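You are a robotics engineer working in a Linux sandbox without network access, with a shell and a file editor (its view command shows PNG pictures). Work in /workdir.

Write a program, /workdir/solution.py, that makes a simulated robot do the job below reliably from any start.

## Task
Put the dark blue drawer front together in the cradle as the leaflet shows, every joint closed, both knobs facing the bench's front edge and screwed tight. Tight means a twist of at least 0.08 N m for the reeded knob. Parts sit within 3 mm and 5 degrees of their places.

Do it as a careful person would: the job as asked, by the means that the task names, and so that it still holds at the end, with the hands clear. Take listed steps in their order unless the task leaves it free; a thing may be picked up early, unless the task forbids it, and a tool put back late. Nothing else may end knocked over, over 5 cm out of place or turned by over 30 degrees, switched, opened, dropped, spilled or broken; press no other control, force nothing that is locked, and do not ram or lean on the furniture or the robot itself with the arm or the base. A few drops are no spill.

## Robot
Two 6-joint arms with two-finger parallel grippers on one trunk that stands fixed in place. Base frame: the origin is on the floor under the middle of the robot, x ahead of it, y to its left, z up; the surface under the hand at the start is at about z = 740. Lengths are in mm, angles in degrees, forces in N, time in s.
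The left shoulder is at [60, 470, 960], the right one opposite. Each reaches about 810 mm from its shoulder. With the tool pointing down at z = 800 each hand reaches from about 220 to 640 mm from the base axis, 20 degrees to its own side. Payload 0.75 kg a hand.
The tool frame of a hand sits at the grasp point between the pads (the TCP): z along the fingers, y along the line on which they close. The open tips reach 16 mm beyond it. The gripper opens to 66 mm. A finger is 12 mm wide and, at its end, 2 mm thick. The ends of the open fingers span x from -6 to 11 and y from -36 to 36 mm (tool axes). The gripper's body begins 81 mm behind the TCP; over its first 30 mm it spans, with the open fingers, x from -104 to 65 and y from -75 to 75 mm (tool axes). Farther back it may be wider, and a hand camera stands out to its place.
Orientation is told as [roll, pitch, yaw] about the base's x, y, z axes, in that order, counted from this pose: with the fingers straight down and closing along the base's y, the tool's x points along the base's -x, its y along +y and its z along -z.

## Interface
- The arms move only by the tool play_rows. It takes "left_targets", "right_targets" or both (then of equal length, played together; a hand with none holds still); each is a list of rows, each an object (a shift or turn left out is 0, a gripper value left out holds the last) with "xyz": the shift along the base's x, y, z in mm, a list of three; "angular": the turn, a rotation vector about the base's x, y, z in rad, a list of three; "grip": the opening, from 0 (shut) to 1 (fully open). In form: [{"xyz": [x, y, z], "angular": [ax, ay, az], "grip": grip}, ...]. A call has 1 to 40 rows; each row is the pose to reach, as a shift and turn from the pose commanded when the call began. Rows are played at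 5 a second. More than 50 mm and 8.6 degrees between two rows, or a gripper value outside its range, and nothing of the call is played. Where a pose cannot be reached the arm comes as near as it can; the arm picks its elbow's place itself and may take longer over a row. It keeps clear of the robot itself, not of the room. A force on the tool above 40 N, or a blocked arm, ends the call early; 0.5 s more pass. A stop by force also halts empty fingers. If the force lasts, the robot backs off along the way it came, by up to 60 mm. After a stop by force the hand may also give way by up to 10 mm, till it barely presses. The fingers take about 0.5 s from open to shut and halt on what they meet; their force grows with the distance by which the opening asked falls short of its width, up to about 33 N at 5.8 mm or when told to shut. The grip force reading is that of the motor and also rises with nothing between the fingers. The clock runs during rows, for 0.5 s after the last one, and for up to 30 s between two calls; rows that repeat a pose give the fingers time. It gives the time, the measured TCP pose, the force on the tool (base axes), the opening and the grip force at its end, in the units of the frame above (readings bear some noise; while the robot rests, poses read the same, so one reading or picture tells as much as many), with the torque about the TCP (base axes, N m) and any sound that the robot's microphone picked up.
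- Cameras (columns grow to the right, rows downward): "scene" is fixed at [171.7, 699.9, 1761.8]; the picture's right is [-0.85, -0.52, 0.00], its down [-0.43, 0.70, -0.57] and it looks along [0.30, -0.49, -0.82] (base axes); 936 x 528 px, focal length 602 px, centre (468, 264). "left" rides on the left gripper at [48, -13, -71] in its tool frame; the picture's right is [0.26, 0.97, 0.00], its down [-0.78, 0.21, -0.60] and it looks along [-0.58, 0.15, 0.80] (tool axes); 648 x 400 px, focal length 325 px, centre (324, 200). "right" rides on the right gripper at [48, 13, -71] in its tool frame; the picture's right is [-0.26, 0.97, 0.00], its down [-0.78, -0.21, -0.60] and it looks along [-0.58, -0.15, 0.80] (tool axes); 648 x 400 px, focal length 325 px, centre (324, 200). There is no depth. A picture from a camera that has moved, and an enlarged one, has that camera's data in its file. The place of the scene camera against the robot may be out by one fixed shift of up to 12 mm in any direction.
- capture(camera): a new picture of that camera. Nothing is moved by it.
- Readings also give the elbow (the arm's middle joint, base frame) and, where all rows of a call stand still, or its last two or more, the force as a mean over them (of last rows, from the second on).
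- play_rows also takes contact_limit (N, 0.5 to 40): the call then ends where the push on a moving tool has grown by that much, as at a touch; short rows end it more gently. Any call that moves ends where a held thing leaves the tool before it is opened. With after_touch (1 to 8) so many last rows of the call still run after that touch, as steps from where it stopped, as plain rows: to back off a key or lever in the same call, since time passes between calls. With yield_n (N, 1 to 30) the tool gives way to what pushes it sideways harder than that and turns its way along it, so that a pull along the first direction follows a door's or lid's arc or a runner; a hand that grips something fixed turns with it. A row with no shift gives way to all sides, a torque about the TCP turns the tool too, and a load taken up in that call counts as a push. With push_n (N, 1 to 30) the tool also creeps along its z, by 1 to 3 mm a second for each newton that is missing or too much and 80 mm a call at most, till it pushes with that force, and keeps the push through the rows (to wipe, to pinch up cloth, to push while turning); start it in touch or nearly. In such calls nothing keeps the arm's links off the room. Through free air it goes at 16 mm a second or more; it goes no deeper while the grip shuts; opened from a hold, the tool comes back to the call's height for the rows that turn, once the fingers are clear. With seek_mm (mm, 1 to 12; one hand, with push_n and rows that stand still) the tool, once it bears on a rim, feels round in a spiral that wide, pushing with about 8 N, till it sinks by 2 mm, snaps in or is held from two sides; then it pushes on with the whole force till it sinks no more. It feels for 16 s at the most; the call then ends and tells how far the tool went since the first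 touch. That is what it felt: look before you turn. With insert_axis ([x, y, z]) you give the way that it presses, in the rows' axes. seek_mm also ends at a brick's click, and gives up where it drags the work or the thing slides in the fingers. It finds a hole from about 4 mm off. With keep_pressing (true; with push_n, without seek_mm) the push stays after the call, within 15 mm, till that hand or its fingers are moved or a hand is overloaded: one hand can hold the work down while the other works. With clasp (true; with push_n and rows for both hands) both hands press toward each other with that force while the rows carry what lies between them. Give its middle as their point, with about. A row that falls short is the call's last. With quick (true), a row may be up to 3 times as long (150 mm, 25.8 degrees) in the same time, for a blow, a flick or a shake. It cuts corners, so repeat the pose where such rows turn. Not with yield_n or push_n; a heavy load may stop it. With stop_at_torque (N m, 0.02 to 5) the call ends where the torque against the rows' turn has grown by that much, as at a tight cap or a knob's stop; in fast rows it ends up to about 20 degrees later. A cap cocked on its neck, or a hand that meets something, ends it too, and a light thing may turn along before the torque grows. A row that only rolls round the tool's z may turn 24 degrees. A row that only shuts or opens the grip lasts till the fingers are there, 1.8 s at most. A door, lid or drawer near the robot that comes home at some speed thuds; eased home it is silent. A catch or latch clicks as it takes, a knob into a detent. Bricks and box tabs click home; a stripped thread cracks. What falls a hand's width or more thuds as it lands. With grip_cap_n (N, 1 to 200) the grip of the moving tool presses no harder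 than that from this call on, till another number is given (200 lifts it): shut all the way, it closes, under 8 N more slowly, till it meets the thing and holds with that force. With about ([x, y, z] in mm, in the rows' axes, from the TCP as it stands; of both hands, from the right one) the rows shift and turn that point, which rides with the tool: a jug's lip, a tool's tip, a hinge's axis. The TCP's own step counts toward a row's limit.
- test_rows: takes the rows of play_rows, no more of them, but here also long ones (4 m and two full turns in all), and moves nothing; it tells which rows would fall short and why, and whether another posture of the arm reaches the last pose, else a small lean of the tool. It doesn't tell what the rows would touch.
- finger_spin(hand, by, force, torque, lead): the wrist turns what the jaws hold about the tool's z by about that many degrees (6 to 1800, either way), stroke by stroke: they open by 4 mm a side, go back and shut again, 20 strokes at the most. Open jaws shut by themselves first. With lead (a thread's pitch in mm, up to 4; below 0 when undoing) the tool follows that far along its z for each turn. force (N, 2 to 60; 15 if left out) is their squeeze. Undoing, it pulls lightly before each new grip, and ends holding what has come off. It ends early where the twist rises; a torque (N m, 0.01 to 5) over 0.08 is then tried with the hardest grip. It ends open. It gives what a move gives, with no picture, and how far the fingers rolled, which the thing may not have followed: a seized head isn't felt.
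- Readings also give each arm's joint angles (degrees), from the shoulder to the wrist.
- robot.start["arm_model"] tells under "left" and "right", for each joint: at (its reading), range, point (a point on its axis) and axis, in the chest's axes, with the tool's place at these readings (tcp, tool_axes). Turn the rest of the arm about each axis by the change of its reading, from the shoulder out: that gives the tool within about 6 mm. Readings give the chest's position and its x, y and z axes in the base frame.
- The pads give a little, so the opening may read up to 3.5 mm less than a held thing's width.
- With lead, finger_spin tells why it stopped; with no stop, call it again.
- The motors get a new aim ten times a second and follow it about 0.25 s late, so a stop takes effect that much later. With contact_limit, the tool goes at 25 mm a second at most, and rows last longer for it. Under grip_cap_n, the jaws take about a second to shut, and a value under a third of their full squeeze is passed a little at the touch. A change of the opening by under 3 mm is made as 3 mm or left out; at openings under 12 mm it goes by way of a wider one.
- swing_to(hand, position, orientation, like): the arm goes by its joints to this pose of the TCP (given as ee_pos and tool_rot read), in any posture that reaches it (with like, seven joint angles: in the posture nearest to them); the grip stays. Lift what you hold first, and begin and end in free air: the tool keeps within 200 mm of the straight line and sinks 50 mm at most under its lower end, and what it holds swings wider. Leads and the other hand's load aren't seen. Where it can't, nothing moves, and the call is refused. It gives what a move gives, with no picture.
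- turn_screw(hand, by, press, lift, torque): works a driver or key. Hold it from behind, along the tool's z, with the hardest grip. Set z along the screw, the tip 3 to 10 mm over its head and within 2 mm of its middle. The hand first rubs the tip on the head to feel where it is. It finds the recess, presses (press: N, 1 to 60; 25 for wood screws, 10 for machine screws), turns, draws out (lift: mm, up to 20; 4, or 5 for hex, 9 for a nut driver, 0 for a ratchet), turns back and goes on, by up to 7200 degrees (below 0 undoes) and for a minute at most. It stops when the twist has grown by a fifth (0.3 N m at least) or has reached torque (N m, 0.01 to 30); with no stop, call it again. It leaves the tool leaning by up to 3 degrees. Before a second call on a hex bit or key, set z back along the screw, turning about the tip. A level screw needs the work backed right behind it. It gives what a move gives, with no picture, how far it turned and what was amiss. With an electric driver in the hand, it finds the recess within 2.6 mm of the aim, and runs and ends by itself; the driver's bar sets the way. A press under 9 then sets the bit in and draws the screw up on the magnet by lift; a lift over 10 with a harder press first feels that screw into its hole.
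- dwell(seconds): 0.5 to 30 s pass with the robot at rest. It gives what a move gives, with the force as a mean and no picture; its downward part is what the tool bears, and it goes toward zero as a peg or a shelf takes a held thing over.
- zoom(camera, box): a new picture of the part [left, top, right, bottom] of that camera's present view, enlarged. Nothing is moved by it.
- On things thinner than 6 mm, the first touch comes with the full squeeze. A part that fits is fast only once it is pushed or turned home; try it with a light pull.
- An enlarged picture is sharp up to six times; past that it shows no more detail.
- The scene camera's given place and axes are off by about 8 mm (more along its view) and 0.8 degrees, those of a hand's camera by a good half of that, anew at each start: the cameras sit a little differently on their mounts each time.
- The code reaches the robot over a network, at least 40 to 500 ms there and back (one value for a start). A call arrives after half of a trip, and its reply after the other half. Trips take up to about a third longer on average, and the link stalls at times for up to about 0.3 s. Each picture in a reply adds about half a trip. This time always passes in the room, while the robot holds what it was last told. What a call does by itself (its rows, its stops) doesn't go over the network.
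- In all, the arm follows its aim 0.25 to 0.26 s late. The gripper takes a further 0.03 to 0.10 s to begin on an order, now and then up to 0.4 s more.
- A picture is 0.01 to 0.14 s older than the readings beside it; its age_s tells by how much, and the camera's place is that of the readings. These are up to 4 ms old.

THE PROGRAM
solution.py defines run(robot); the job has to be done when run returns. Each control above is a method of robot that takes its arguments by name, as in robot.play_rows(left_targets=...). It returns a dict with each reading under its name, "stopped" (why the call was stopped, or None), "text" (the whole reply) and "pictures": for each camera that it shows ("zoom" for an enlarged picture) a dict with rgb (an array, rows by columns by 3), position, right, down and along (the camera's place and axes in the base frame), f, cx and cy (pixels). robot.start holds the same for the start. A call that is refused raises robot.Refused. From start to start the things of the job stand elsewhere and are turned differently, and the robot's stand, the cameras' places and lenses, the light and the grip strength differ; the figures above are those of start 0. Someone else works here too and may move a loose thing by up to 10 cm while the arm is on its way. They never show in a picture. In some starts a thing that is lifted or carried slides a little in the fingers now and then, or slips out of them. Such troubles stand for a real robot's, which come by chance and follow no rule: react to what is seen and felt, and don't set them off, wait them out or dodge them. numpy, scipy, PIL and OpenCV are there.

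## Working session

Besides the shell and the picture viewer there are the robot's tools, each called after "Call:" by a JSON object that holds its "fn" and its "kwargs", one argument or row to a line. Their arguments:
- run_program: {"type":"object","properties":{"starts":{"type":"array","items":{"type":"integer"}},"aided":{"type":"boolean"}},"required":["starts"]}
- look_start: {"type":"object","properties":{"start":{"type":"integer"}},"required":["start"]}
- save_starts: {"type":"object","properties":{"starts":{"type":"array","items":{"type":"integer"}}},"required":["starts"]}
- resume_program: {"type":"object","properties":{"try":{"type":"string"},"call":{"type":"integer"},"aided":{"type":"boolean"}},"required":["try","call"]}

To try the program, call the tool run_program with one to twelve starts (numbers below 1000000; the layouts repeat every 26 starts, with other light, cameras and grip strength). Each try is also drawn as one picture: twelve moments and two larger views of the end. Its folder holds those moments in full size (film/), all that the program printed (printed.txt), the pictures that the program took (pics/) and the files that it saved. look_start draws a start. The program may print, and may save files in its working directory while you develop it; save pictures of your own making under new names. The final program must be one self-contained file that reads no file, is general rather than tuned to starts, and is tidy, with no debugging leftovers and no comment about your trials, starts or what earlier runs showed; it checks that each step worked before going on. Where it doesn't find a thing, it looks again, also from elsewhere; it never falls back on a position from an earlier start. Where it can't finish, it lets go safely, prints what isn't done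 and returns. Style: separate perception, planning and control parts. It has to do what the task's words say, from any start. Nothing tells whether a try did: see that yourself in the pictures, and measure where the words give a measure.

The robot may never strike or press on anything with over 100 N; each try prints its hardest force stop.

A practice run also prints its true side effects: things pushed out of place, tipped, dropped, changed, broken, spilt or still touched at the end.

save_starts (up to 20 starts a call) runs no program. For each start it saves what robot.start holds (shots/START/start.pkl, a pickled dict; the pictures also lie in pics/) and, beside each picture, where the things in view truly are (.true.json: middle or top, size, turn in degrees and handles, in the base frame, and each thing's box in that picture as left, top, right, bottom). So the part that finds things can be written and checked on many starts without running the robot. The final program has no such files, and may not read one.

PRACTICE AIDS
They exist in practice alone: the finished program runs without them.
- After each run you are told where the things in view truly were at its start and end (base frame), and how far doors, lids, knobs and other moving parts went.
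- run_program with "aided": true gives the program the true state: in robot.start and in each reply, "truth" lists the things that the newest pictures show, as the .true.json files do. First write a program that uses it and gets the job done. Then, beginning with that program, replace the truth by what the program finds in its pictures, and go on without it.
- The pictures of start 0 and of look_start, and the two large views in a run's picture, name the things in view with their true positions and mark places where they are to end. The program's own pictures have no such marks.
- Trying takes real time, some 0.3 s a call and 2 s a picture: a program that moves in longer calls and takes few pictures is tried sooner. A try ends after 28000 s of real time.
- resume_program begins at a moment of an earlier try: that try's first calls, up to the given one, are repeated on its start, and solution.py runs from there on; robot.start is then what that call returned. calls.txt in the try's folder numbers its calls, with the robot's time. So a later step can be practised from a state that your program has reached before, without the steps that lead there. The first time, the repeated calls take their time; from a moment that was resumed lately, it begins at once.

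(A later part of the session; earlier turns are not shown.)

View /tmp/a.png

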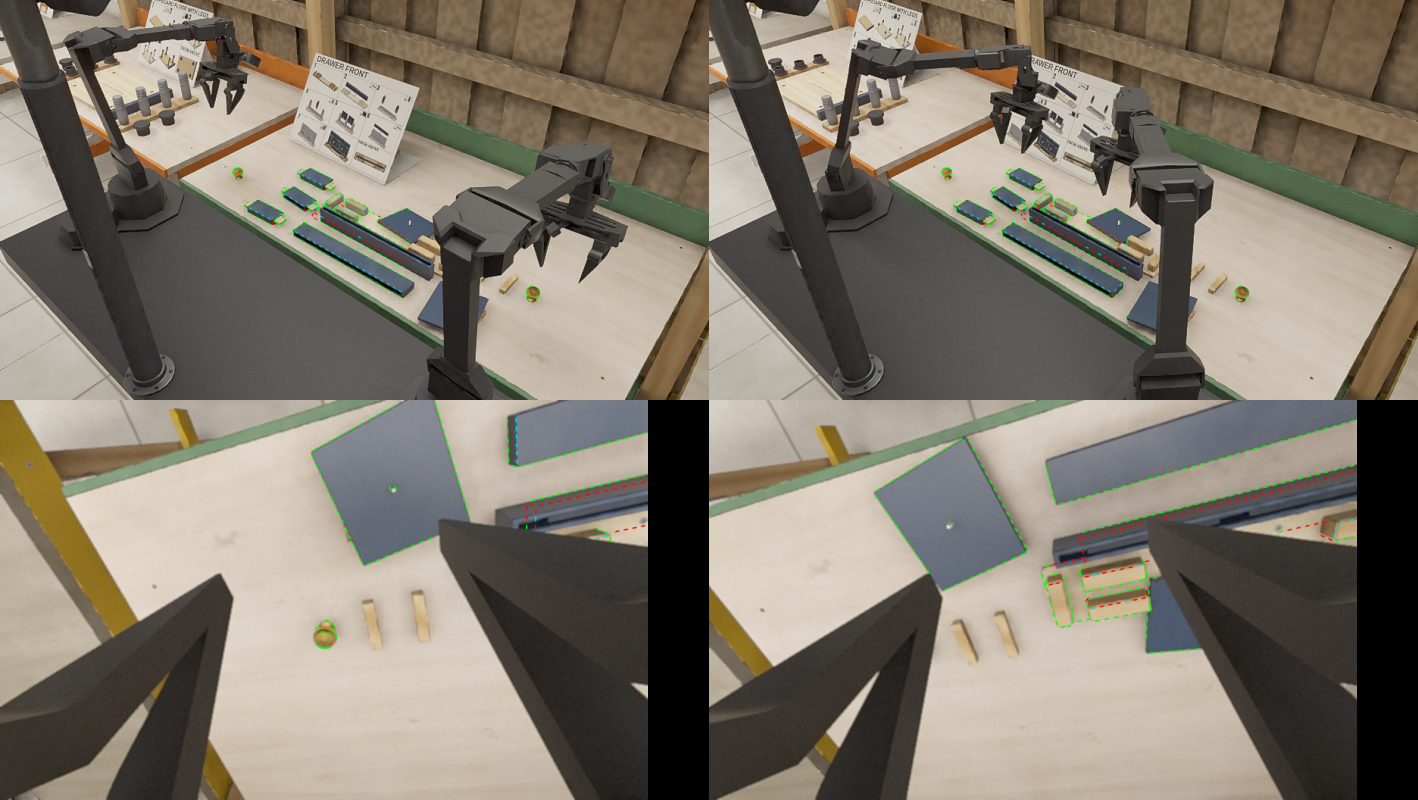

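```bash
cd /workdir && wc -l dev/*.py && cat dev/f_scene.py
```

```text
   264 dev/a_geom.py
   128 dev/b_parts.py
   180 dev/c_edges.py
   303 dev/d_belief.py
   178 dev/e_search.py
   445 dev/f_scene.py
   622 dev/g_plan.py
   147 dev/h_drive.py
   251 dev/i_hands.py
   388 dev/j_skills.py
   201 dev/k_job.py
   186 dev/y_debug.py
     8 dev/z_run.py
  3301 total


# ======================================================================================
# Perception: the scene as it is known
# ======================================================================================


class Thing:
    """A thing of the job. It lies loose, is held by a hand, or is placed in the cradle."""

    def __init__(self, name, family, kind):
        self.name, self.family, self.kind, self.frame = name, family, kind, Frame(name)
        self.holder, self.grasp, self.placed = None, None, False
        self.grooves, self.identified = {}, family not in ("rail", "upright")


class Scene:
    """The things, the arms' true postures and the cameras' true places."""

    NUMBERS = {"rail": 2, "panel": 2, "upright": 3, "cradle": 1, "knob": 2}
    SCENE_CAMERA = spread(0.8, (10, 10, 16))
    PROOF = {"rail": 0.65, "panel": 0.65, "upright": 0.65, "cradle": 0.65, "knob": 0.52}

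    def __init__(self, start):
        self.belief, self.things, self.fallen = Belief(), [], set()
        self.names, self.balances = itertools.count(), {}
        self.tools, self.opening, self.q = {}, {}, {}
        for hand in SIDE:
            self.belief.put(hand, np.zeros(13), ToolFrame.ERRORS)
            self.belief.put(hand + " play", np.zeros(6), ToolFrame.PLAY)
            self.belief.put(hand + " camera", nominal_mount(hand), spread(0.4, (2.8, 2.8, 4.5)))
            self.tools[hand] = ToolFrame(hand, hand + " play", joint_angles(hand, tool_reading(start, hand)), 0)
        self.belief.put("scene camera", camera_reading(start["pictures"]["scene"]), self.SCENE_CAMERA)

    def read(self, q, opening):
        """Takes in the arms' readings."""
        self.opening = dict(opening)
        for hand, tool in self.tools.items():
            travel = np.abs(q[hand] - tool.q)
            if travel.max() > 0.2 * DEG:
                self.belief.fade(tool.play, np.exp(-travel / (8 * DEG) - travel.max()), ToolFrame.PLAY)
                self.belief.loosen(hand, 0.02 * np.sqrt(min(travel.max(), 1)) * ToolFrame.ERRORS)
            tool.q, tool.torques = q[hand], Posture(hand, q[hand]).weight_torques(*self.load(hand))

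    @property
    def cradle(self):
        return next((thing for thing in self.things if thing.kind is CRADLE), None)

    def held(self, hand):
        return next((thing for thing in self.things if thing.holder == hand), None)

    def load(self, hand):
        thing = self.held(hand)
        return (thing.kind.mass, self.belief.values[thing.name][:3, 3]) if thing else (0.0, np.zeros(3))

    def pose(self, thing):
        return self.belief.pose(thing.frame)

    def tool(self, hand):
        return self.belief.pose(self.tools[hand])

    def camera(self, name):
        return Frame(name + " camera", self.tools.get(name))

    def readings_for(self, hand, tool):
        """The joint readings at which the tool truly has this pose; None if it is out of reach."""
        q = joint_angles(hand, shifted(tool, -self.belief.values[hand][10:]))
        if q is None:
            return None
        return q - self.tools[hand].slack(self.belief.values, Posture(hand, q).weight_torques(*self.load(hand)))

    def loose(self, family=None):
        return [t for t in self.things if not (t.placed or t.holder) and family in (None, t.family)]

    def missing(self):
        return [family for family, number in self.NUMBERS.items()
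                if sum(thing.family == family for thing in self.things) < number]

    def add(self, family, kind, T, sigma):
        thing = Thing(f"{family} {next(self.names)}", family, kind)
        self.belief.put(thing.name, T, sigma)
        self.things.append(thing)
        return thing

    def remove(self, thing):
        """Forgets a thing, and whatever sits on it."""
        for child in [t for t in self.things if t.frame.parent is thing.frame]:
            self.remove(child)
        if thing.holder or thing.placed:
            self.fallen.add(thing.family)
        self.things.remove(thing)
        self.belief.drop(thing.name)

    def turn(self, thing, by):
        """Gives a held thing other axes, in which it looks the same."""
        self.belief.turn(thing.name, by)
        thing.grasp = thing.grasp.turned(inverse(by))

    def attach(self, thing, parent, T, sigma):
        thing.frame.parent = parent
        self.belief.put(thing.name, T, sigma)

    def hold(self, hand, thing, grasp):
        """Notes that a hand has shut on a thing, which squares it and centres it between the pads."""
        T = self.belief.relative(thing.frame, self.tools[hand])[0]
        closing, spot = T[:3, :3] @ grasp.tool[:3, 1], apply(T, grasp.tool[:3, 3])
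        if thing.kind is KNOB or grasp.swivels:
            closing, spot = unit(EY - T[1, 0] * T[:3, 0]), apply(T, grasp.tool[0, 3] * EX)
        square = rotation(cross(closing, EY))
        T = pose(square @ T[:3, :3], square @ (T[:3, 3] - spot) + spot * (1, 0, 1))
        thing.holder, thing.grasp, thing.placed = hand, grasp, False
        self.attach(thing, self.tools[hand], T, spread((1.2, 1.5, 1.2), (1.5, 0.8, 1.5), T[:3, :3].T))

    def let_go(self, thing):
        """Notes that a thing now rests on the bench."""
        thing.holder = thing.grasp = None
        self.attach(thing, None, self.pose(thing), spread(1, 1.2))

    def seat(self, thing, base, offset):
        """Notes that a thing now sits in its joint on another, though perhaps not quite home."""
        thing.holder, thing.grasp, thing.placed = None, None, True
        self.attach(thing, base.frame, offset, spread(0.6, (0.5, 0.7, 2.5)))

    def sway(self):
        """Notes that the front may have leant over a little in its cradle, and its parts in their joints."""
        def lean(things, degrees, height):
            twist = degrees * DEG * np.r_[EY, cross(height * EZ, EY)]
            self.belief.loosen_together({t.name: np.linalg.solve(twists(values[t.name]), twist) for t in things})

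        values = self.belief.values
        for rail in [t for t in self.things if t.placed and t.frame.parent is self.cradle.frame]:
            parts = [t for t in self.things if t.frame.parent is rail.frame]
            lean([rail], 1.2, PLATE + 10)
            lean(parts, 0.6, RAIL_HEIGHT / 2 - 5)
            for part in parts:
                lean([part], 0.4 if part.family == "upright" else 0.15, RAIL_HEIGHT / 2 - 5)

    # Views

    def robot_bodies(self, tools):
        bodies = []
        for hand, tool in tools.items():
            posture = Posture(hand, tool.q)
            bodies += [(Fixed(pose(None, side * self.opening[hand] / 2 * EY), tool), shape)
                       for side, shape in FINGERS.items()]
            bodies += [(tool, HAND_BODY), (Fixed(posture.fore_frame), FOREARM_BODY),
                       (Fixed(posture.upper_frame), UPPER_ARM_BODY)]
        return bodies + [(None, ROBOT_BASE), (None, BENCH_TOP)]

    def view(self, camera, raw, zoomed=False, lasting=False):
        """A view of a new picture. A lasting one stays valid when the arms have moved on."""
        picture = Picture(raw, self.balances.get(camera) if zoomed else None)
        self.balances[camera] = picture.balance
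        tools = self.tools
        if lasting:
            tools = {hand: ToolFrame(hand, tool.play, tool.q, tool.torques) for hand, tool in tools.items()}
            if camera in tools:
                tools[camera].play = f"past play {next(self.names)}"
                self.belief.put(tools[camera].play, np.zeros(6), ToolFrame.PLAY)
        return View(picture, Frame(camera + " camera", tools.get(camera)), self.robot_bodies(tools))

    def forget_views(self):
        for name in [name for name in self.belief.values if name.startswith("past play")]:
            self.belief.drop(name)

    def bodies(self):
        return [(thing.frame, thing.kind.shape) for thing in self.things]

    def fit(self, views, things, sweep=True):
        bodies = self.bodies()
        return Fit(self.belief, [view.with_bodies(bodies) for view in views], [t.frame for t in things]).run(sweep)

    def place_camera(self, hand, view):
        """Finds where a hand's camera truly sits, from the fingers that it sees."""
        fingers = [frame for frame, shape in view.bodies
                   if shape in FINGERS.values() and frame.parent is view.camera.parent]
        name = hand + " camera"
        for scale in (1.0, 0.3):
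            self.belief.put(name, self.belief.values[name], scale * spread(0.4, (2.8, 2.8, 4.5)))
            fit = Fit(self.belief, [view], fingers, 12).run()
            fit.accept()
        self.belief.loosen(name, spread(0.1, 0.3))
        return min(fit.support(finger)[0] for finger in fingers) > 0.5

    def track(self, views, watched):
        """Takes in some views; returns those of the watched things that they don't show where they should be."""
        rest = [thing for thing in self.things if thing not in watched]
        fit = self.fit(views, rest)
        found, expected = fit.total()
        if found >= 0.5 * expected:
            fit.accept()
            for thing in self.loose():
                if thing in rest and fit.support(thing.frame)[0] < 0.25 and 20 < fit.support(thing.frame)[1] < found:
                    self.remove(thing)
        return [thing for thing in watched if not self._follow(views, thing)]

    def _follow(self, views, thing):
        """Finds a thing again that may have slid a little, slid by more, or been turned."""
        before, usual = self.belief.state(), None
        best = (0.35 if thing.holder else 0.5, None)
        for start, size, handicap, enough in list(self._guesses(thing)):
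            if best[0] > enough:
                break
            self.belief.values[thing.name] = before[0][thing.name] @ start
            self.belief.loosen(thing.name, self._slide_doubt(thing, size))
            fit = self.fit(views, [thing])
            found, expected = fit.counts[thing.frame]
            usual = expected if usual is None else usual
            score = found / max(expected, usual, 1) - handicap * (1 + 30 / (found + 10))
            score -= np.clip(0.003 * (fit.surprise() - 20), 0, 0.12)
            if usual <= 8:
                score = bool(thing.holder or thing.placed) - handicap
            if score > best[0]:
                fit.accept()
                best = (score, self.belief.state())
            self.belief.restore(before)
        self.belief.restore(best[1] or before)
        return bool(best[1])

    def _guesses(self, thing):
        """Where a thing may be: a move in its axes, a doubt, a handicap, and the score that makes the guess needless."""
        yield np.eye(4), 0.4, 0, 1
        yield np.eye(4), 5, 0.045, 0.93
        if thing.kind is PANEL and (thing.grasp.swivels if thing.holder else not thing.placed):
            yield pose(rot_x(np.pi / 2)), 5, 0.06, 0.91
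        if thing.kind is KNOB and thing in self.loose():
            T = self.pose(thing)
            yield from ((inverse(T) @ there, 4, 0.07, 0.78) for there in tumbled(KNOB, T))
            return
        pivots = [pose(R) for R in (rot_z(np.pi / 2), np.eye(3), rot_x(np.pi / 2))]
        if thing.holder:
            pivots = [inverse(self.belief.values[thing.name])] + pivots[:thing.grasp.swivels]
        for angle, pivot in itertools.product((15, -15, 30, -30, 45, -45)[:6 if thing.holder else 2], pivots):
            yield pivot @ pose(rot_y(angle * DEG)) @ inverse(pivot), 5, 0.15, 0.6

    def _slide_doubt(self, thing, size):
        if not thing.holder:
            rolls = thing.kind is KNOB and not thing.placed
            turn, shift = ((0.2, 0.2, 2), (1, 1, 0.2)) if rolls else ((0.4, 0.4, 1), 1)
            return size * spread(turn, shift, self.pose(thing)[:3, :3].T)
        root = spread((0.3 * size, size, 0.3 * size), (size, 0.2 * size, size), self.belief.values[thing.name][:3, :3].T)
        rocks = thing.kind is KNOB
        return np.c_[root, spread(size * np.array([2 * thing.grasp.swivels, rocks, rocks]), 0)]

    # Telling parts apart

    @staticmethod
    def narrow_face(thing, side):
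        """A narrow long face of a rail or upright: its normal and a grid of points across and along it."""
        normal, along = (side * EZ, 130 * EY) if thing.family == "rail" else (side * EY, 40 * EZ)
        return normal, 22.5 * normal + np.arange(-8, 9)[:, None, None] * EX + np.linspace(-1, 1, 15)[:, None] * along

    def read_grooves(self, view, thing):
        """Notes for each narrow face that the view shows well whether it has the dark stripe of a groove."""
        T, camera = self.pose(thing), self.belief.pose(view.camera)
        placed = [(self.belief.pose(frame), shape) for frame, shape in self.bodies() + view.bodies]
        for side in (-1, 1):
            normal, points = self.narrow_face(thing, side)
            pixels, depth = view.picture.pixels(camera, apply(T, points))
            lips = pixels[[0, -1]].reshape(-1, 2)
            met = first_hits(camera[:3, 3], view.picture.rays(camera, lips), placed)[0]
            shown = ((np.abs(met - depth[[0, -1]].ravel()) < 2) & view.picture.shows(lips, 2)).reshape(2, -1).all(0)
            sight = apply(inverse(T), camera[:3, 3]) - points[8]
            shown &= (np.abs(sight[:, 0]) < 1.6 * sight @ normal) & (np.linalg.norm(pixels[0] - pixels[-1], axis=1) > 11)
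            if shown.sum() >= 4:
                profile = view.picture.read(pixels[:, shown])[..., 0].mean(1)
                dip = min(profile[k] / min(profile[1:k].max(), profile[k + 1:-1].max()) for k in range(4, 13))
                thing.grooves.setdefault(side, []).append(dip)

    def grooved(self, thing, side):
        """Whether a narrow face has a groove; None if that isn't known."""
        dip = np.median(thing.grooves.get(side, [0.6]))
        return None if 0.5 < dip < 0.7 else bool(dip < 0.6)

    def identify(self):
        """Settles each rail's and upright's kind and which way round it lies; returns the faces still to be seen."""
        unseen = []
        for thing in self.loose("rail") + self.loose("upright"):
            faces = {side: self.grooved(thing, side) for side in (-1, 1)}
            kinds = [t.kind for t in self.things if t.family == "upright" and t is not thing and t.identified]
            one_groove = thing.family == "rail" or MUNTIN in kinds or False in faces.values()
            if thing.identified:
                continue
            if thing.family == "upright" and (all(faces.values()) or kinds.count(STILE) == 2):
                thing.kind, thing.identified = MUNTIN, True
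            elif one_groove and faces[-1] != faces[1]:
                thing.kind, thing.identified = RAIL if thing.family == "rail" else STILE, True
                if faces[-1] or faces[1] is False:
                    self.belief.turn(thing.name, HALF_TURN_X)
            else:
                unseen += [(thing, side) for side in (-1, 1) if faces[side] is None or faces[-1] is faces[1] is False]
                continue
            return self.identify()
        return unseen

    # Finding things

    def bench_map(self, views):
        sights = []
        for view in views:
            camera = self.belief.pose(view.camera)
            placed = [(self.belief.pose(frame), shape) for frame, shape in view.bodies + self.bodies()
                      if shape is not BENCH_TOP and shape is not CRADLE.shape]
            sights.append((view.picture, camera, silhouette(view.picture, camera, placed)))
        return BenchMap(sights)

    def relax(self, share):
        """Forgets a share of what is known of the cameras and of where things are."""
        for hand in SIDE:
            self.belief.loosen(hand, share * ToolFrame.ERRORS)
        self.belief.loosen("scene camera", share * self.SCENE_CAMERA)
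        for thing in self.things:
            if thing.frame.parent is None:
                self.belief.loosen(thing.name, share * self._rest_doubt(thing.family, self.pose(thing), 5, 12))

    def align(self, view):
        """Corrects a camera's pose by the things known so far; False if it belies them, None if it shows too little."""
        fit = self.fit([view], self.things)
        found, expected = fit.total()
        if found < max(0.65 * expected, 25):
            return None if expected < 40 else False
        fit.accept()
        self.relax(0.1)
        return True

    def survey(self, views):
        """Finds what is missing. Takes in each view as soon as known things tie it to the others, or else on trust."""
        tied, rest = [], sorted(views, key=lambda view: view.camera.parent is not None)
        while rest:
            verdicts = {view: self.align(view) for view in rest}
            blank = [view for view in rest if verdicts[view] is None]
            fresh = [view for view in rest if verdicts[view]] or blank[:1 if self.missing() else None]
            if not fresh:
                break
            tied, rest = tied + fresh, [view for view in rest if view not in fresh]
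            self._refit(tied)
            self.discover(tied if self.things else fresh)
        self._refit(tied)
        if self.missing():
            self.discover(tied, thorough=True)
            self._refit(tied)
        self._review(tied)
        return tied

    def start_over(self):
        """Forgets the loose things, an empty cradle, and what they have taught about the cameras."""
        for thing in self.loose():
            self.remove(thing)
        if self.things == [self.cradle]:
            self.remove(self.cradle)
        self.relax(1.0)

    def _review(self, views):
        """Forgets each placed part that the views don't bear out, provided that it turns up elsewhere."""
        placed = [thing for thing in self.things if thing.placed and thing.kind is not CRADLE]
        fit = placed and self.fit(views, placed, False)
        for thing in placed:
            share, count = fit.support(thing.frame)
            if thing in self.things and share < 0.4 and count > 10:
                things, state = list(self.things), self.belief.state()
                self.remove(thing)
                self.discover(views, thorough=True)
                if thing.family in self.missing():
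                    self.things = things
                    self.belief.restore(state)

    def _refit(self, views):
        """Fits everything anew to some views, and forgets the loose things that they don't bear out."""
        if self.things:
            self.relax(0.5)
            fit = self.fit(views, self.things, False)
            wide = Fit(self.belief, fit.views, fit.wanted).reach_out().run(False)
            fit = max(fit, wide, key=lambda fit: fit.total()[0])
            fit.accept()
            for thing in self.loose():
                share, count = fit.support(thing.frame)
                if share < self.PROOF[thing.family] + 0.05 and count > 8:
                    self.remove(thing)

    def discover(self, views, thorough=False):
        """Looks for all missing things in some views, the large ones first; if thorough, also for tumbled ones."""
        for family in self.missing():
            while family in self.missing():
                best = (self.PROOF[family], None)
                for kind, T, slant in self._candidates(self.bench_map(views), family, thorough):
                    for turn in (0, np.pi / 2) if kind is PANEL else (0,):
                        best = max(best, self._try(views, family, kind, T @ pose(rot_x(turn)), slant), key=lambda b: b[0])
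                    if best[0] > 0.88:
                        break
                if best[1] is None:
                    break
                self._adopt(views[0].camera, family, *best[1:])

    def _candidates(self, bench, family, thorough):
        """Kinds and poses that a missing thing may have, the likeliest first, each with the doubt of its slant."""
        matches = sorted(((score, pattern.kind, T) for pattern in PATTERNS[family]
                          for score, T in bench.match(pattern, 3) if score > pattern.least), key=lambda match: -match[0])
        yield from ((kind, T, 0) for _, kind, T in matches)
        for slant in [1] * (family == "knob" and family in self.fallen) + [5] * (thorough and family != "cradle"):
            yield from ((kind, there, slant) for _, kind, T in matches[:3] for there in tumbled(kind, T))

    @staticmethod
    def _rest_doubt(family, T, turn, shift, slant=0):
        tilt, up = np.maximum({"panel": (5, 6), "cradle": (0.02, 0.05)}.get(family, (0.5, 0.5)), slant)
        return spread((tilt, tilt, turn), (shift, shift, up), T[:3, :3].T)

    def _try(self, views, family, kind, T, slant):
        """How well a thing fits the views when it lies about like this: a score, its kind, pose and doubt."""
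        before = self.belief.state()
        self.belief.cov *= 0.02
        turn = 10 if kind is KNOB else 2.5 + slant / 2
        thing = self.add(family, kind, T, self._rest_doubt(family, T, turn, 3.5 + slant / 3, slant))
        fit = self.fit(views, [thing]).run(False)
        fit.accept()
        share, count = fit.support(thing.frame)
        T, doubt = self.pose(thing), np.linalg.cholesky(self.belief.doubt(thing.frame))
        self.things.remove(thing)
        self.belief.restore(before)
        score = share * count / (count + 2) - 0.03 * np.sqrt(slant)
        possible = T[0, 3] > BENCH_FRONT - 12 and (kind is CRADLE or not self._occupied(kind, T))
        return score * possible, kind, T, doubt

    def _adopt(self, camera, family, kind, T, doubt):
        """Takes in a new thing, whose pose is known as that camera sees it."""
        thing = self.add(family, kind, T, self._rest_doubt(family, T, 15, 80))
        thing.placed = kind is CRADLE
        self.belief.observe(thing.frame, camera, inverse(self.belief.pose(camera)) @ T,
                            np.c_[2 * doubt, spread((3, 3, 0), (0, 0, 30), T[:3, :3].T)])
        self._lay_flat(thing)

    def _occupied(self, kind, T):
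        points = apply(T, kind.blocks[0][0] + 0.5 * (kind.probes - kind.blocks[0][0]))
        return any(np.any(np.all(np.abs(apply(inverse(self.pose(thing)), points) - centre) < half, axis=1))
                   for thing in self.things if thing.kind is not CRADLE for centre, half in thing.kind.blocks[:1])

    def _lay_flat(self, thing):
        """Takes a part that lies nearly flat on the bench to lie exactly so."""
        T = self.pose(thing)
        up = np.round(T[2, :3])
        if T[2, :3] @ up > np.cos(1.5 * DEG) and np.abs(up).sum() == 1:
            flat = pose(rotation(cross(T[:3, :3] @ up, EZ)) @ T[:3, :3], T[:3, 3])
            height = apply(flat, thing.kind.probes)[:, 2].min() - BENCH_Z
            if abs(height) < 2.5:
                self.belief.observe(thing.frame, None, shifted(flat, -height * EZ),
                                    spread((0.2, 0.2, 40), (50, 50, 0.3), T[:3, :3].T))
```

```bash
cd /workdir && cat dev/e_search.py && cat exp/off.py && cat exp/s1.py
```

```text
# ======================================================================================
# Perception: finding things anywhere on the bench
# ======================================================================================


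def silhouette(picture, camera, placed):
    """A mask of the pixels that some (pose, shape) pairs cover."""
    mask = np.zeros(picture.size[::-1], np.uint8)
    for T, shape in placed:
        for solid in shape.solids:
            points = apply(inverse(camera) @ T, solid.points)
            a, b = points[solid.edges[:, 0]], points[solid.edges[:, 1]]
            cut = (a[:, 2] < 20) != (b[:, 2] < 20)
            share = (20 - a[cut, 2:]) / (b[cut, 2:] - a[cut, 2:])
            points = np.vstack([points[points[:, 2] >= 20], a[cut] + share * (b[cut] - a[cut])])
            if len(points) > 2:
                pixels = np.clip(picture.pixels(np.eye(4), points)[0], -30000, 30000).astype(np.int32)
                cv2.fillConvexPoly(mask, cv2.convexHull(pixels), 1)
    return mask


class BenchMap:
    """Some pictures laid over the bench: at a chosen height, where it shows paint, wood, brass or paper."""

    CELL = 3.0
    XS, YS = np.arange(BENCH_FRONT - 30, 830, CELL), np.arange(-780, 820, CELL)

    def __init__(self, sights):
        """Each sight is a picture, its camera's pose and the mask of what hides the bench in it."""
        self.layers, self.maps = [], {}
        grid = self._grid(BENCH_Z)[15::6, ::6]
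        for picture, camera, hidden in sights:
            free = 1 - cv2.dilate(hidden, np.ones((7, 7), np.uint8))
            pixels, depth = picture.pixels(camera, grid)
            pixels = pixels[picture.shows(pixels) & (depth > 0)].astype(int)
            pixels = pixels[free[pixels[:, 1], pixels[:, 0]] > 0]
            if len(pixels) > 5:
                colours = self._colours(picture.channels, picture.channels[pixels[:, 1], pixels[:, 0]])
                self.layers.append((picture, camera, colours * free[..., None]))

    @staticmethod
    def _colours(channels, samples):
        bench = np.median(samples[samples[:, 0] >= np.median(samples[:, 0])], axis=0)
        light = channels[..., 0] / bench[0]
        warmth = channels[..., 1] / (channels[..., 0] + 0.02) - bench[1] / (bench[0] + 0.02)
        green = channels[..., 2] / (channels[..., 0] + 0.02) - bench[2] / (bench[0] + 0.02)
        paint = np.clip((-warmth - 0.1) / 0.1, 0, 1) * (light < 0.8) * (green < 0.15)
        wood = np.clip((warmth - 0.12) / 0.1, 0, 1) * (light > 0.35)
        brass = np.clip((warmth - 0.55) / 0.2, 0, 1) * (light > 0.1)
        paper = np.clip(-warmth / 0.07, 0, 1)
        return np.dstack([paint, wood * (1 - brass), brass, paper, np.ones_like(light)]).astype(np.float32)

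    def _grid(self, height):
        return np.stack([*np.meshgrid(self.XS, self.YS, indexing="ij"), np.full((len(self.XS), len(self.YS)), height)], -1)

    def at(self, height):
        """Maps of the four colours from -1 (not there) through 0 (unseen) to 1."""
        if height not in self.maps:
            grid, total = self._grid(height), 0
            for picture, camera, colours in self.layers:
                pixels, depth = picture.pixels(camera, grid)
                steepness = (camera[2, 3] - height) / np.linalg.norm(grid - camera[:3, 3], axis=-1)
                weight = (depth > 0) * np.maximum(steepness, 0) ** 4 * np.minimum(picture.f / np.abs(depth), 1)
                total = total + weight[..., None] * cv2.remap(colours, pixels.astype(np.float32), None, cv2.INTER_LINEAR)
            total = total + np.zeros((*grid.shape[:2], 5))
            self.maps[height] = ((2 * total[..., :4] - total[..., 4:]) / (total[..., 4:] + 0.003)).astype(np.float32)
        return self.maps[height]

    def bare(self, footprints):
        """Where the bench was seen with nothing on it or near, or nothing but things with these outlines."""
        colour, known = self.at(BENCH_Z + 10)[..., :3].max(-1), np.zeros((len(self.XS), len(self.YS)), np.uint8)
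        for points in footprints:
            cv2.fillConvexPoly(known, cv2.convexHull(self.cells(points)[:, ::-1].astype(np.int32)), 1)
        near = cv2.dilate(known, np.ones((15, 15), np.uint8)) > 0
        return cv2.erode(((colour < -0.3) | (near & (colour < 0.3)) | (known > 0)).astype(np.uint8), np.ones((5, 5), np.uint8))

    @classmethod
    def cells(cls, points):
        return ((points[:, :2] - (cls.XS[0], cls.YS[0])) / cls.CELL).astype(int)

    def leaflet(self):
        """The pose of the leaflet's lower edge at which its sheet covers the most paper; None if there is too little."""
        def marks(places):
            turn, scores = places[:, 2:] * DEG, 0
            points = np.dstack([places[:, :1] + np.cos(turn) * x - np.sin(turn) * y,
                                places[:, 1:2] + np.sin(turn) * x + np.cos(turn) * y, 0 * turn + z + BENCH_Z])
            for picture, camera, colours in self.layers:
                pixels, depth = picture.pixels(camera, points.astype(np.float32))
                paper = cv2.blur(colours[..., 3] - 0.35 * colours[..., 4], (7, 7))
                scores = scores + (cv2.remap(paper, pixels.astype(np.float32), None, cv2.INTER_LINEAR) * (depth > 0)) @ weights
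            return scores

        grid = np.array(list(itertools.product([0], np.arange(-250, 251, 25) * 1.0, np.arange(-37, 335, 24.7))))
        inside = (np.abs(grid[:, 1]) < SHEET[0] / 2) & (np.abs(grid[:, 2] - SHEET[1] / 2) < SHEET[1] / 2)
        (x, y, z), weights = SHEET_LEAN @ grid.T, np.where(inside, 1, -1) / inside.sum()
        places = np.array(list(itertools.product(range(480, 860, 30), range(-690, 700, 45), range(-30, 31, 12))), float)
        for scale in (1, 0.5, 0.25, 0.12):
            best = places[np.argsort(-marks(places))[:4]]
            places = np.vstack([place + scale * np.array([15, 22, 6]) * (np.indices((3, 3, 3)).reshape(3, -1).T - 1)
                                for place in best])
        scores = marks(places)
        x, y, turn = places[scores.argmax()]
        return pose(rot_z(turn * DEG) @ SHEET_LEAN, (x, y, BENCH_Z)) if scores.max() > 0.35 else None

    def match(self, pattern, count):
        """The best few (score, pose) pairs of a pattern."""
        values = self.at(pattern.height)[..., pattern.colour]
        rows, columns = np.nonzero(cv2.erode(values, np.ones((3, 3))) > 0.3)
        if not len(rows):
            return []
        border = pattern.reach // 2
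        top, left = max(rows.min() - border, 0), max(columns.min() - border, 0)
        values = values[top:rows.max() + border + 1, left:columns.max() + border + 1]
        scores = np.array([cv2.filter2D(values, -1, kernel, borderType=cv2.BORDER_CONSTANT)
                           for kernel in pattern.kernels])
        best, turn, found = scores.max(0), scores.argmax(0), []
        for _ in range(count):
            i, j = np.unravel_index(best.argmax(), best.shape)
            place = pose(rot_z(pattern.turns[turn[i, j]]), (self.XS[top + i], self.YS[left + j], BENCH_Z))
            found.append((best[i, j], place @ pattern.rest))
            cv2.circle(best, (int(j), int(i)), int(pattern.apart / self.CELL), -1.0, -1)
        return found


class Pattern:
    """What a thing shows from above when it rests in some way: patches of its colour, and a rim without."""

    def __init__(self, kind, attitude, lift, height, colour, patches, turns, apart, least=0.4):
        self.kind, self.colour, self.apart, self.least = kind, colour, apart, least
        self.rest, self.height, self.turns = pose(attitude, lift * EZ), BENCH_Z + height, np.array(turns) * DEG
        self.reach = int(max(np.hypot(abs(x) + a / 2 + 12, abs(y) + b / 2 + 12) for x, y, a, b in patches) / BenchMap.CELL)
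        ticks = np.arange(-self.reach, self.reach + 1) * BenchMap.CELL
        xs, ys = np.meshgrid(ticks, ticks, indexing="ij")
        self.kernels = [self._kernel(xs * np.cos(t) + ys * np.sin(t), ys * np.cos(t) - xs * np.sin(t), patches)
                        for t in self.turns]

    @staticmethod
    def _kernel(xs, ys, patches):
        def area(x, y, a, b):
            cover = (np.clip((a / 2 - np.abs(xs - x)) / BenchMap.CELL + 0.5, 0, 1)
                     * np.clip((b / 2 - np.abs(ys - y)) / BenchMap.CELL + 0.5, 0, 1))
            return cover / cover.sum()

        kernel = 0
        for x, y, a, b in patches:
            rim = sum(area(x + s * (a / 2 + 6), y, 8, b) + area(x, y + s * (b / 2 + 6), a, 8) for s in (-1, 1))
            kernel = kernel + (area(x, y, a - 2, b - 2) / 2 - rim / 8) / len(patches)
        return kernel.astype(np.float32)


PATTERNS = {
    "cradle": [Pattern(CRADLE, np.eye(3), 0, 34, 1,
                       [(0, s * 190, 60, 20) for s in (-1, 1)]
                       + [(t * 20.5, s * 125, 20, 70) for s in (-1, 1) for t in (-1, 1)], range(-40, 41, 2), 100, 0.15)],
    "rail": [Pattern(RAIL, np.eye(3), 22.5, 45, 0, [(0, 0, 20, 360)], range(-90, 90, 2), 25),
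             Pattern(RAIL, FACE_UP, 10, 20, 0, [(0, 0, 45, 360)], range(-90, 90, 2), 40)],
    "panel": [Pattern(PANEL, FACE_UP, 10, 14, 0, [(0, 0, 118, 130)], range(-90, 90, 4), 80)],
    "upright": [Pattern(MUNTIN, FACE_UP, 10, 20, 0, [(0, 0, 100, 45)], range(-90, 90, 5), 40),
                Pattern(MUNTIN, rot_x(np.pi / 2), 22.5, 45, 0, [(0, 0, 20, 100)], range(-90, 90, 5), 25)],
    "knob": [Pattern(KNOB, FACE_UP, 0, 20, 2, [(0, 0, 26, 26)], (0, 45), 25)],
}


def tumbled(kind, T):
    """The poses in which a part that has fallen would show from above much as it does at T."""
    def on_bench(there):
        return shifted(there, (BENCH_Z - apply(there, kind.shape.points)[:, 2].min()) * EZ)

    if kind is KNOB:
        attitudes = [FACE_UP, FACE_DOWN] + [rot_z(turn * DEG) @ TOPPLED for turn in range(0, 360, 30)]
        return [on_bench(pose(R, apply(T, -16 * EX) + 16 * R[:, 0])) for R in attitudes]
    level = np.flatnonzero(np.abs(T[2, :3]) < 0.5)
    spans = np.ptp(kind.shape.points, axis=0)[level[::-1]]
    rises = sorted(itertools.product((0, -20, 20, -40, 40), repeat=2), key=np.linalg.norm)[1:]
    leans = np.arcsin(np.clip(rises / spans, -0.8, 0.8)) @ np.eye(3)[level]
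    return [on_bench(T @ pose(rotation(lean))) for lean in leans] + [shifted(T, lift * EZ) for lift in (20, 40, 57)]
import os,sys,pickle,json,time,glob
for f in sorted(glob.glob('/workdir/'+os.environ.get('DEV','dev')+'/[a-y]_*.py')): exec(compile(open(f).read(),f,'exec'))
np.set_printoptions(precision=2,suppress=True,linewidth=190)
def overlay_k(rgb,E,shift=None,k=1,gam=0.7):
    im=cv2.resize((255*(rgb/255.)**gam).astype(np.uint8),None,fx=k,fy=k,interpolation=cv2.INTER_CUBIC)
    for e in E:
        sh=np.zeros_like(e.pixels) if shift is None else shift
        if hasattr(e,'offsets'): w,t=e.misfit(sh,np.full(len(sh),1.5))
        else: t=np.ones(len(sh))
        for u,n,tt,f in zip(e.pixels+sh,e.normal,t,e.firm):
            c=((0,255,0) if f else (0,220,255)) if tt>0.2 else (255,0,0)
            a=((u+0.5)*k-0.5); tn=np.array([n[1],-n[0]])*2*k
            cv2.line(im,tuple((16*(a-tn)).astype(int).tolist()),tuple((16*(a+tn)).astype(int).tolist()),c,1,cv2.LINE_AA,4)
    return im
def sheet(ims,cols,path='/tmp/a.png'):
    h=max(i.shape[0] for i in ims); w=max(i.shape[1] for i in ims)
    W=np.zeros((h*((len(ims)+cols-1)//cols),w*cols,3),np.uint8)
    for k,i in enumerate(ims): W[k//cols*h:k//cols*h+i.shape[0],k%cols*w:k%cols*w+i.shape[1]]=i
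    cv2.imwrite(path,W[...,::-1])
def truth(s):
    th={}
    for f in glob.glob(f'/workdir/shots/{s%26}/pics/*.true.json'):
        for t in json.load(open(f))['things']: th[(t['name'],tuple(t['centre']))]=t
    return [t for t in th.values() if t['name']!='leaflet']
def compare(S,s):
    tr=truth(s); o=[]
    for t in S.things:
        T=S.pose(t); c=apply(T,(t.kind.probes.min(0)+t.kind.probes.max(0))/2)
        if t.family=='cradle': o.append('cradle %s %.1f'%(T[:2,3].round(1),np.degrees(np.arctan2(T[1,0],T[0,0])))); continue
        m=min(tr,key=lambda x:np.linalg.norm(x['centre']-c)); o.append('%s/%s%s'%(t.family[:2],m['name'].split()[-1][:2],(c-m['centre']).round(0).astype(int)))
    return ' '.join(o)
def readq(r): return {h:joint_angles(h,tool_reading(r,h)) for h in SIDE},{h:r[h+'_grip_width'] for h in SIDE}

def load(path):
    """scene, views, extra of a stashed look or survey"""
    S,V,X=loads(open(path,'rb').read()); S.__dict__.setdefault('fallen',set()); d=os.path.dirname(path)
    calls=[int(l.split()[0]) for l in open(d+'/calls.txt') if 'capture' in l or 'zoom' in l]
    files=dict(zip(calls[::-1],sorted(glob.glob(d+'/pics/*.png'),key=lambda f:int(os.path.basename(f).split('_')[0]))[::-1]))
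    for v in V:
        f=[files[v.picture.call]]
        rgb=cv2.imread(f[0])[...,::-1]; p=Picture(dict(v.picture.info,rgb=rgb),v.picture.balance); p.rgb=rgb; p.info=v.picture.info; p.call=v.picture.call; v.picture=p
    return S,V,X
import sys; sys.path.insert(0,'/workdir/exp')
from off import *
S,V,_=load(sys.argv[1]); s=int(sys.argv[1].split('start')[1].split('/')[0])
old=Scene._try
def tr(self,views,family,kind,T,sl):
    t0=time.time(); r=old(self,views,family,kind,T,sl)
    if sys.argv[2] in ('v',family): print('  try',len(views),family,sl,T[:3,3].round(),T[:3,0].round(1),'->',r[2][:3,3].round(),r[2][:3,0].round(2),r[2][2,:3].round(2),'%.2f'%r[0],'%.1fs'%(time.time()-t0))
    return r
if len(sys.argv)>2: Scene._try=tr
t0=time.time(); tied=S.survey(V); print(len(tied),len(V),'%.1fs'%(time.time()-t0),compare(S,s),S.missing())
f=S.fit(tied,S.things,False); print([(t.name,'%.2f/%d'%f.support(t.frame)) for t in S.things])
sheet([draw(S,[v]) for v in V],3)
```

```bash
cd /workdir && ls runs/022_start23/survey*.pkl && for f in runs/022_start23/survey*.pkl; do echo $f; timeout 500 python3 exp/s1.py $f rail; done 2>&1 | cut -c1-260
```

```text
runs/022_start23/survey0011.pkl
runs/022_start23/survey0032.pkl
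runs/022_start23/survey0120.pkl
runs/022_start23/survey0225.pkl
runs/022_start23/survey0285.pkl
runs/022_start23/survey0388.pkl
runs/022_start23/survey0403.pkl
runs/022_start23/survey0418.pkl
runs/022_start23/survey0011.pkl
  try 1 rail 0 [315. -21. 750.] [ 0.  0. -1.] -> [318. -21. 750.] [ 0.01  0.   -1.  ] [-1.    0.    0.01] 0.95 0.0s
  try 1 rail 0 [402. -12. 750.] [ 0.  0. -1.] -> [406. -11. 750.] [-0.01 -0.   -1.  ] [-1.   -0.   -0.01] 0.89 0.0s
8 8 5.0s ra/ra[-1 -1  0] ra/ra[ 13  30 -13] pa/pa[ 4  2 -4] up/st[-2  1 -1] up/mu[-2  0 -1] up/st[-3 -1  1] cradle [472.7 -10.3] 0.6 kn/kn[-5  2  0] kn/kn[ 4 -2  0] pa/pa[ 2 -2  0] []
[('rail 7', '1.00/277'), ('rail 9', '0.75/174'), ('panel 12', '1.00/41'), ('upright 16', '0.86/104'), ('upright 23', '0.98/93'), ('upright 30', '0.89/150'), ('cradle 34', '0.89/172'), ('knob 38', '0.90/31'), ('knob 42', '0.92/38'), ('panel 45', '0.99/128')]
runs/022_start23/survey0032.pkl
8 8 1.6s ra/ra[ 0 -3  1] ra/ra[ 14  20 -12] pa/pa[ 4  0 -2] up/st[ 0 -1 -1] up/mu[ 0 -2  0] up/st[-1 -2  1] cradle [473.8 -11.8] 0.3 pa/pa[ 2 -3  0] kn/kn[ 6 -3 -1] kn/kn[-2  0  1] []
[('rail 7', '1.00/259'), ('rail 9', '0.79/173'), ('panel 12', '0.98/46'), ('upright 16', '0.94/105'), ('upright 23', '0.97/101'), ('upright 30', '0.99/146'), ('cradle 34', '0.90/185'), ('panel 123', '1.00/131'), ('knob 208', '0.89/44'), ('knob 218', '0.86/42')
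runs/022_start23/survey0120.pkl
  try 8 rail 0 [426. -15. 750.] [ 0.  0. -1.] -> [430. -14. 752.] [-0.02  0.01 -1.  ] [-1.    0.01 -0.02] 0.88 0.2s
8 8 2.3s ra/ra[63  2 11] pa/kn[ -49 -136   -7] up/st[ 1  1 -1] up/mu[1 0 0] up/st[-1 -1  1] cradle [474.1 -10.8] 0.1 pa/pa[ 2 -2 -2] kn/kn[ 5 -2 -2] kn/kn[-2  2  0] ra/ra[ 21  -1 -10] []
[('rail 7', '0.91/56'), ('panel 12', '1.00/147'), ('upright 16', '0.92/107'), ('upright 23', '0.95/107'), ('upright 30', '0.99/141'), ('cradle 34', '0.78/148'), ('panel 123', '0.99/136'), ('knob 208', '0.89/37'), ('knob 257', '0.82/40'), ('rail 265', '0.92/145
runs/022_start23/survey0225.pkl
  try 7 rail 0 [429. -15. 750.] [ 0.  0. -1.] -> [434. -16. 752.] [-0.02  0.02 -1.  ] [-1.    0.02 -0.02] 0.80 0.2s
  try 7 rail 0 [408. -18. 762.] [1. 0. 0.] -> [421. -17. 765.] [1.   0.01 0.02] [0.02 0.02 1.  ] 0.85 0.2s
  try 7 rail 0 [432. -15. 762.] [1. 0. 0.] -> [421. -17. 764.] [1.   0.01 0.02] [0.02 0.02 1.  ] 0.85 0.2s
  try 7 rail 0 [429. -57. 750.] [ 0.  0. -1.] -> [434. -48. 752.] [-0.01  0.02 -1.  ] [-1.    0.02 -0.01] 0.70 0.2s
  try 7 rail 0 [414.   6. 762.] [ 1.  -0.1  0. ] -> [421.   2. 765.] [1.   0.01 0.01] [0.01 0.01 1.  ] 0.83 0.2s
  try 7 rail 0 [429.  27. 750.] [ 0.  0. -1.] -> [434.  19. 751.] [-0.02 -0.   -1.  ] [-1.   -0.   -0.02] 0.74 0.1s
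8 8 3.5s ra/pa[-56  26  15] pa/kn[ -46 -138   -8] up/mu[  48 -131   98] up/mu[ 4 -1 -1] up/pa[ -57 -132   88] cradle [478.  -11.7] 0.0 pa/pa[ 5 -3 -2] kn/kn[3 1 0] kn/kn[ 7 -4 -1] ra/ra[10 -3  3] []
[('rail 7', '1.00/45'), ('panel 12', '1.00/145'), ('upright 16', '0.90/51'), ('upright 23', '0.94/101'), ('upright 30', '1.00/20'), ('cradle 34', '0.84/127'), ('panel 123', '0.99/132'), ('knob 257', '0.85/33'), ('knob 268', '0.86/35'), ('rail 281', '0.94/140')
runs/022_start23/survey0285.pkl
  try 6 rail 0 [429. -15. 750.] [ 0.  0. -1.] -> [434. -15. 752.] [-0.02  0.01 -1.  ] [-1.    0.01 -0.02] 0.92 0.2s
8 8 2.6s ra/pa[-55  26  15] pa/kn[ -46 -138   -9] up/mu[  49 -131   98] up/ra[66  0 85] up/pa[ -56 -133   88] cradle [479.2 -12.1] -0.1 pa/pa[ 6 -3 -2] kn/kn[ 7 -5 -2] kn/kn[6 1 0] ra/ra[25 -2 -9] []
[('rail 7', '1.00/39'), ('panel 12', '1.00/124'), ('upright 16', '0.96/51'), ('upright 23', '0.85/27'), ('upright 30', '0.95/20'), ('cradle 34', '0.78/130'), ('panel 123', '1.00/132'), ('knob 268', '0.64/39'), ('knob 283', '0.86/42'), ('rail 291', '0.93/138')]
runs/022_start23/survey0388.pkl
8 8 1.6s ra/pa[-52  27  15] pa/pa[-57 -53  87] up/mu[  50 -130   98] up/pa[-52  27  88] up/pa[ -50 -131   88] cradle [482.5 -10.8] 0.8 pa/ra[63 80 84] kn/kn[ 1  1 -1] ra/ra[27 -1 -7] kn/kn[16 -5 -1] []
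[('rail 7', '0.88/16'), ('panel 12', '0.96/25'), ('upright 16', '0.87/30'), ('upright 23', '0.50/10'), ('upright 30', '1.00/12'), ('cradle 34', '0.88/104'), ('panel 123', '0.97/35'), ('knob 283', '0.89/47'), ('rail 291', '0.92/137'), ('knob 320', '0.85/41')]
runs/022_start23/survey0403.pkl
8 8 1.5s ra/pa[-50  27  15] pa/pa[-56 -53  87] up/mu[  52 -130   98] up/pa[-51  27  88] up/pa[ -49 -131   88] cradle [483.8 -10.8] 0.6 pa/ra[65 81 84] kn/kn[ 5  2 -2] ra/ra[27 -1 -6] kn/kn[16 -3 -2] []
[('rail 7', '0.87/15'), ('panel 12', '0.92/25'), ('upright 16', '0.73/30'), ('upright 23', '0.44/9'), ('upright 30', '1.00/13'), ('cradle 34', '0.81/100'), ('panel 123', '0.97/36'), ('knob 283', '0.90/41'), ('rail 291', '0.80/122'), ('knob 320', '0.94/36')]
runs/022_start23/survey0418.pkl
8 8 1.6s ra/pa[-49  27  15] pa/pa[-54 -53  87] up/mu[  53 -130   98] up/pa[-50  27  88] up/pa[ -47 -131   88] cradle [485.3 -10.3] 0.7 pa/ra[66 81 84] kn/kn[ 6  2 -3] ra/ra[29 -1 -6] kn/kn[21 -4 -2] []
[('rail 7', '1.00/13'), ('panel 12', '1.00/26'), ('upright 16', '0.74/31'), ('upright 23', '0.50/10'), ('upright 30', '1.00/13'), ('cradle 34', '0.91/98'), ('panel 123', '0.94/35'), ('knob 283', '0.86/36'), ('rail 291', '0.92/128'), ('knob 320', '0.88/43')]
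```

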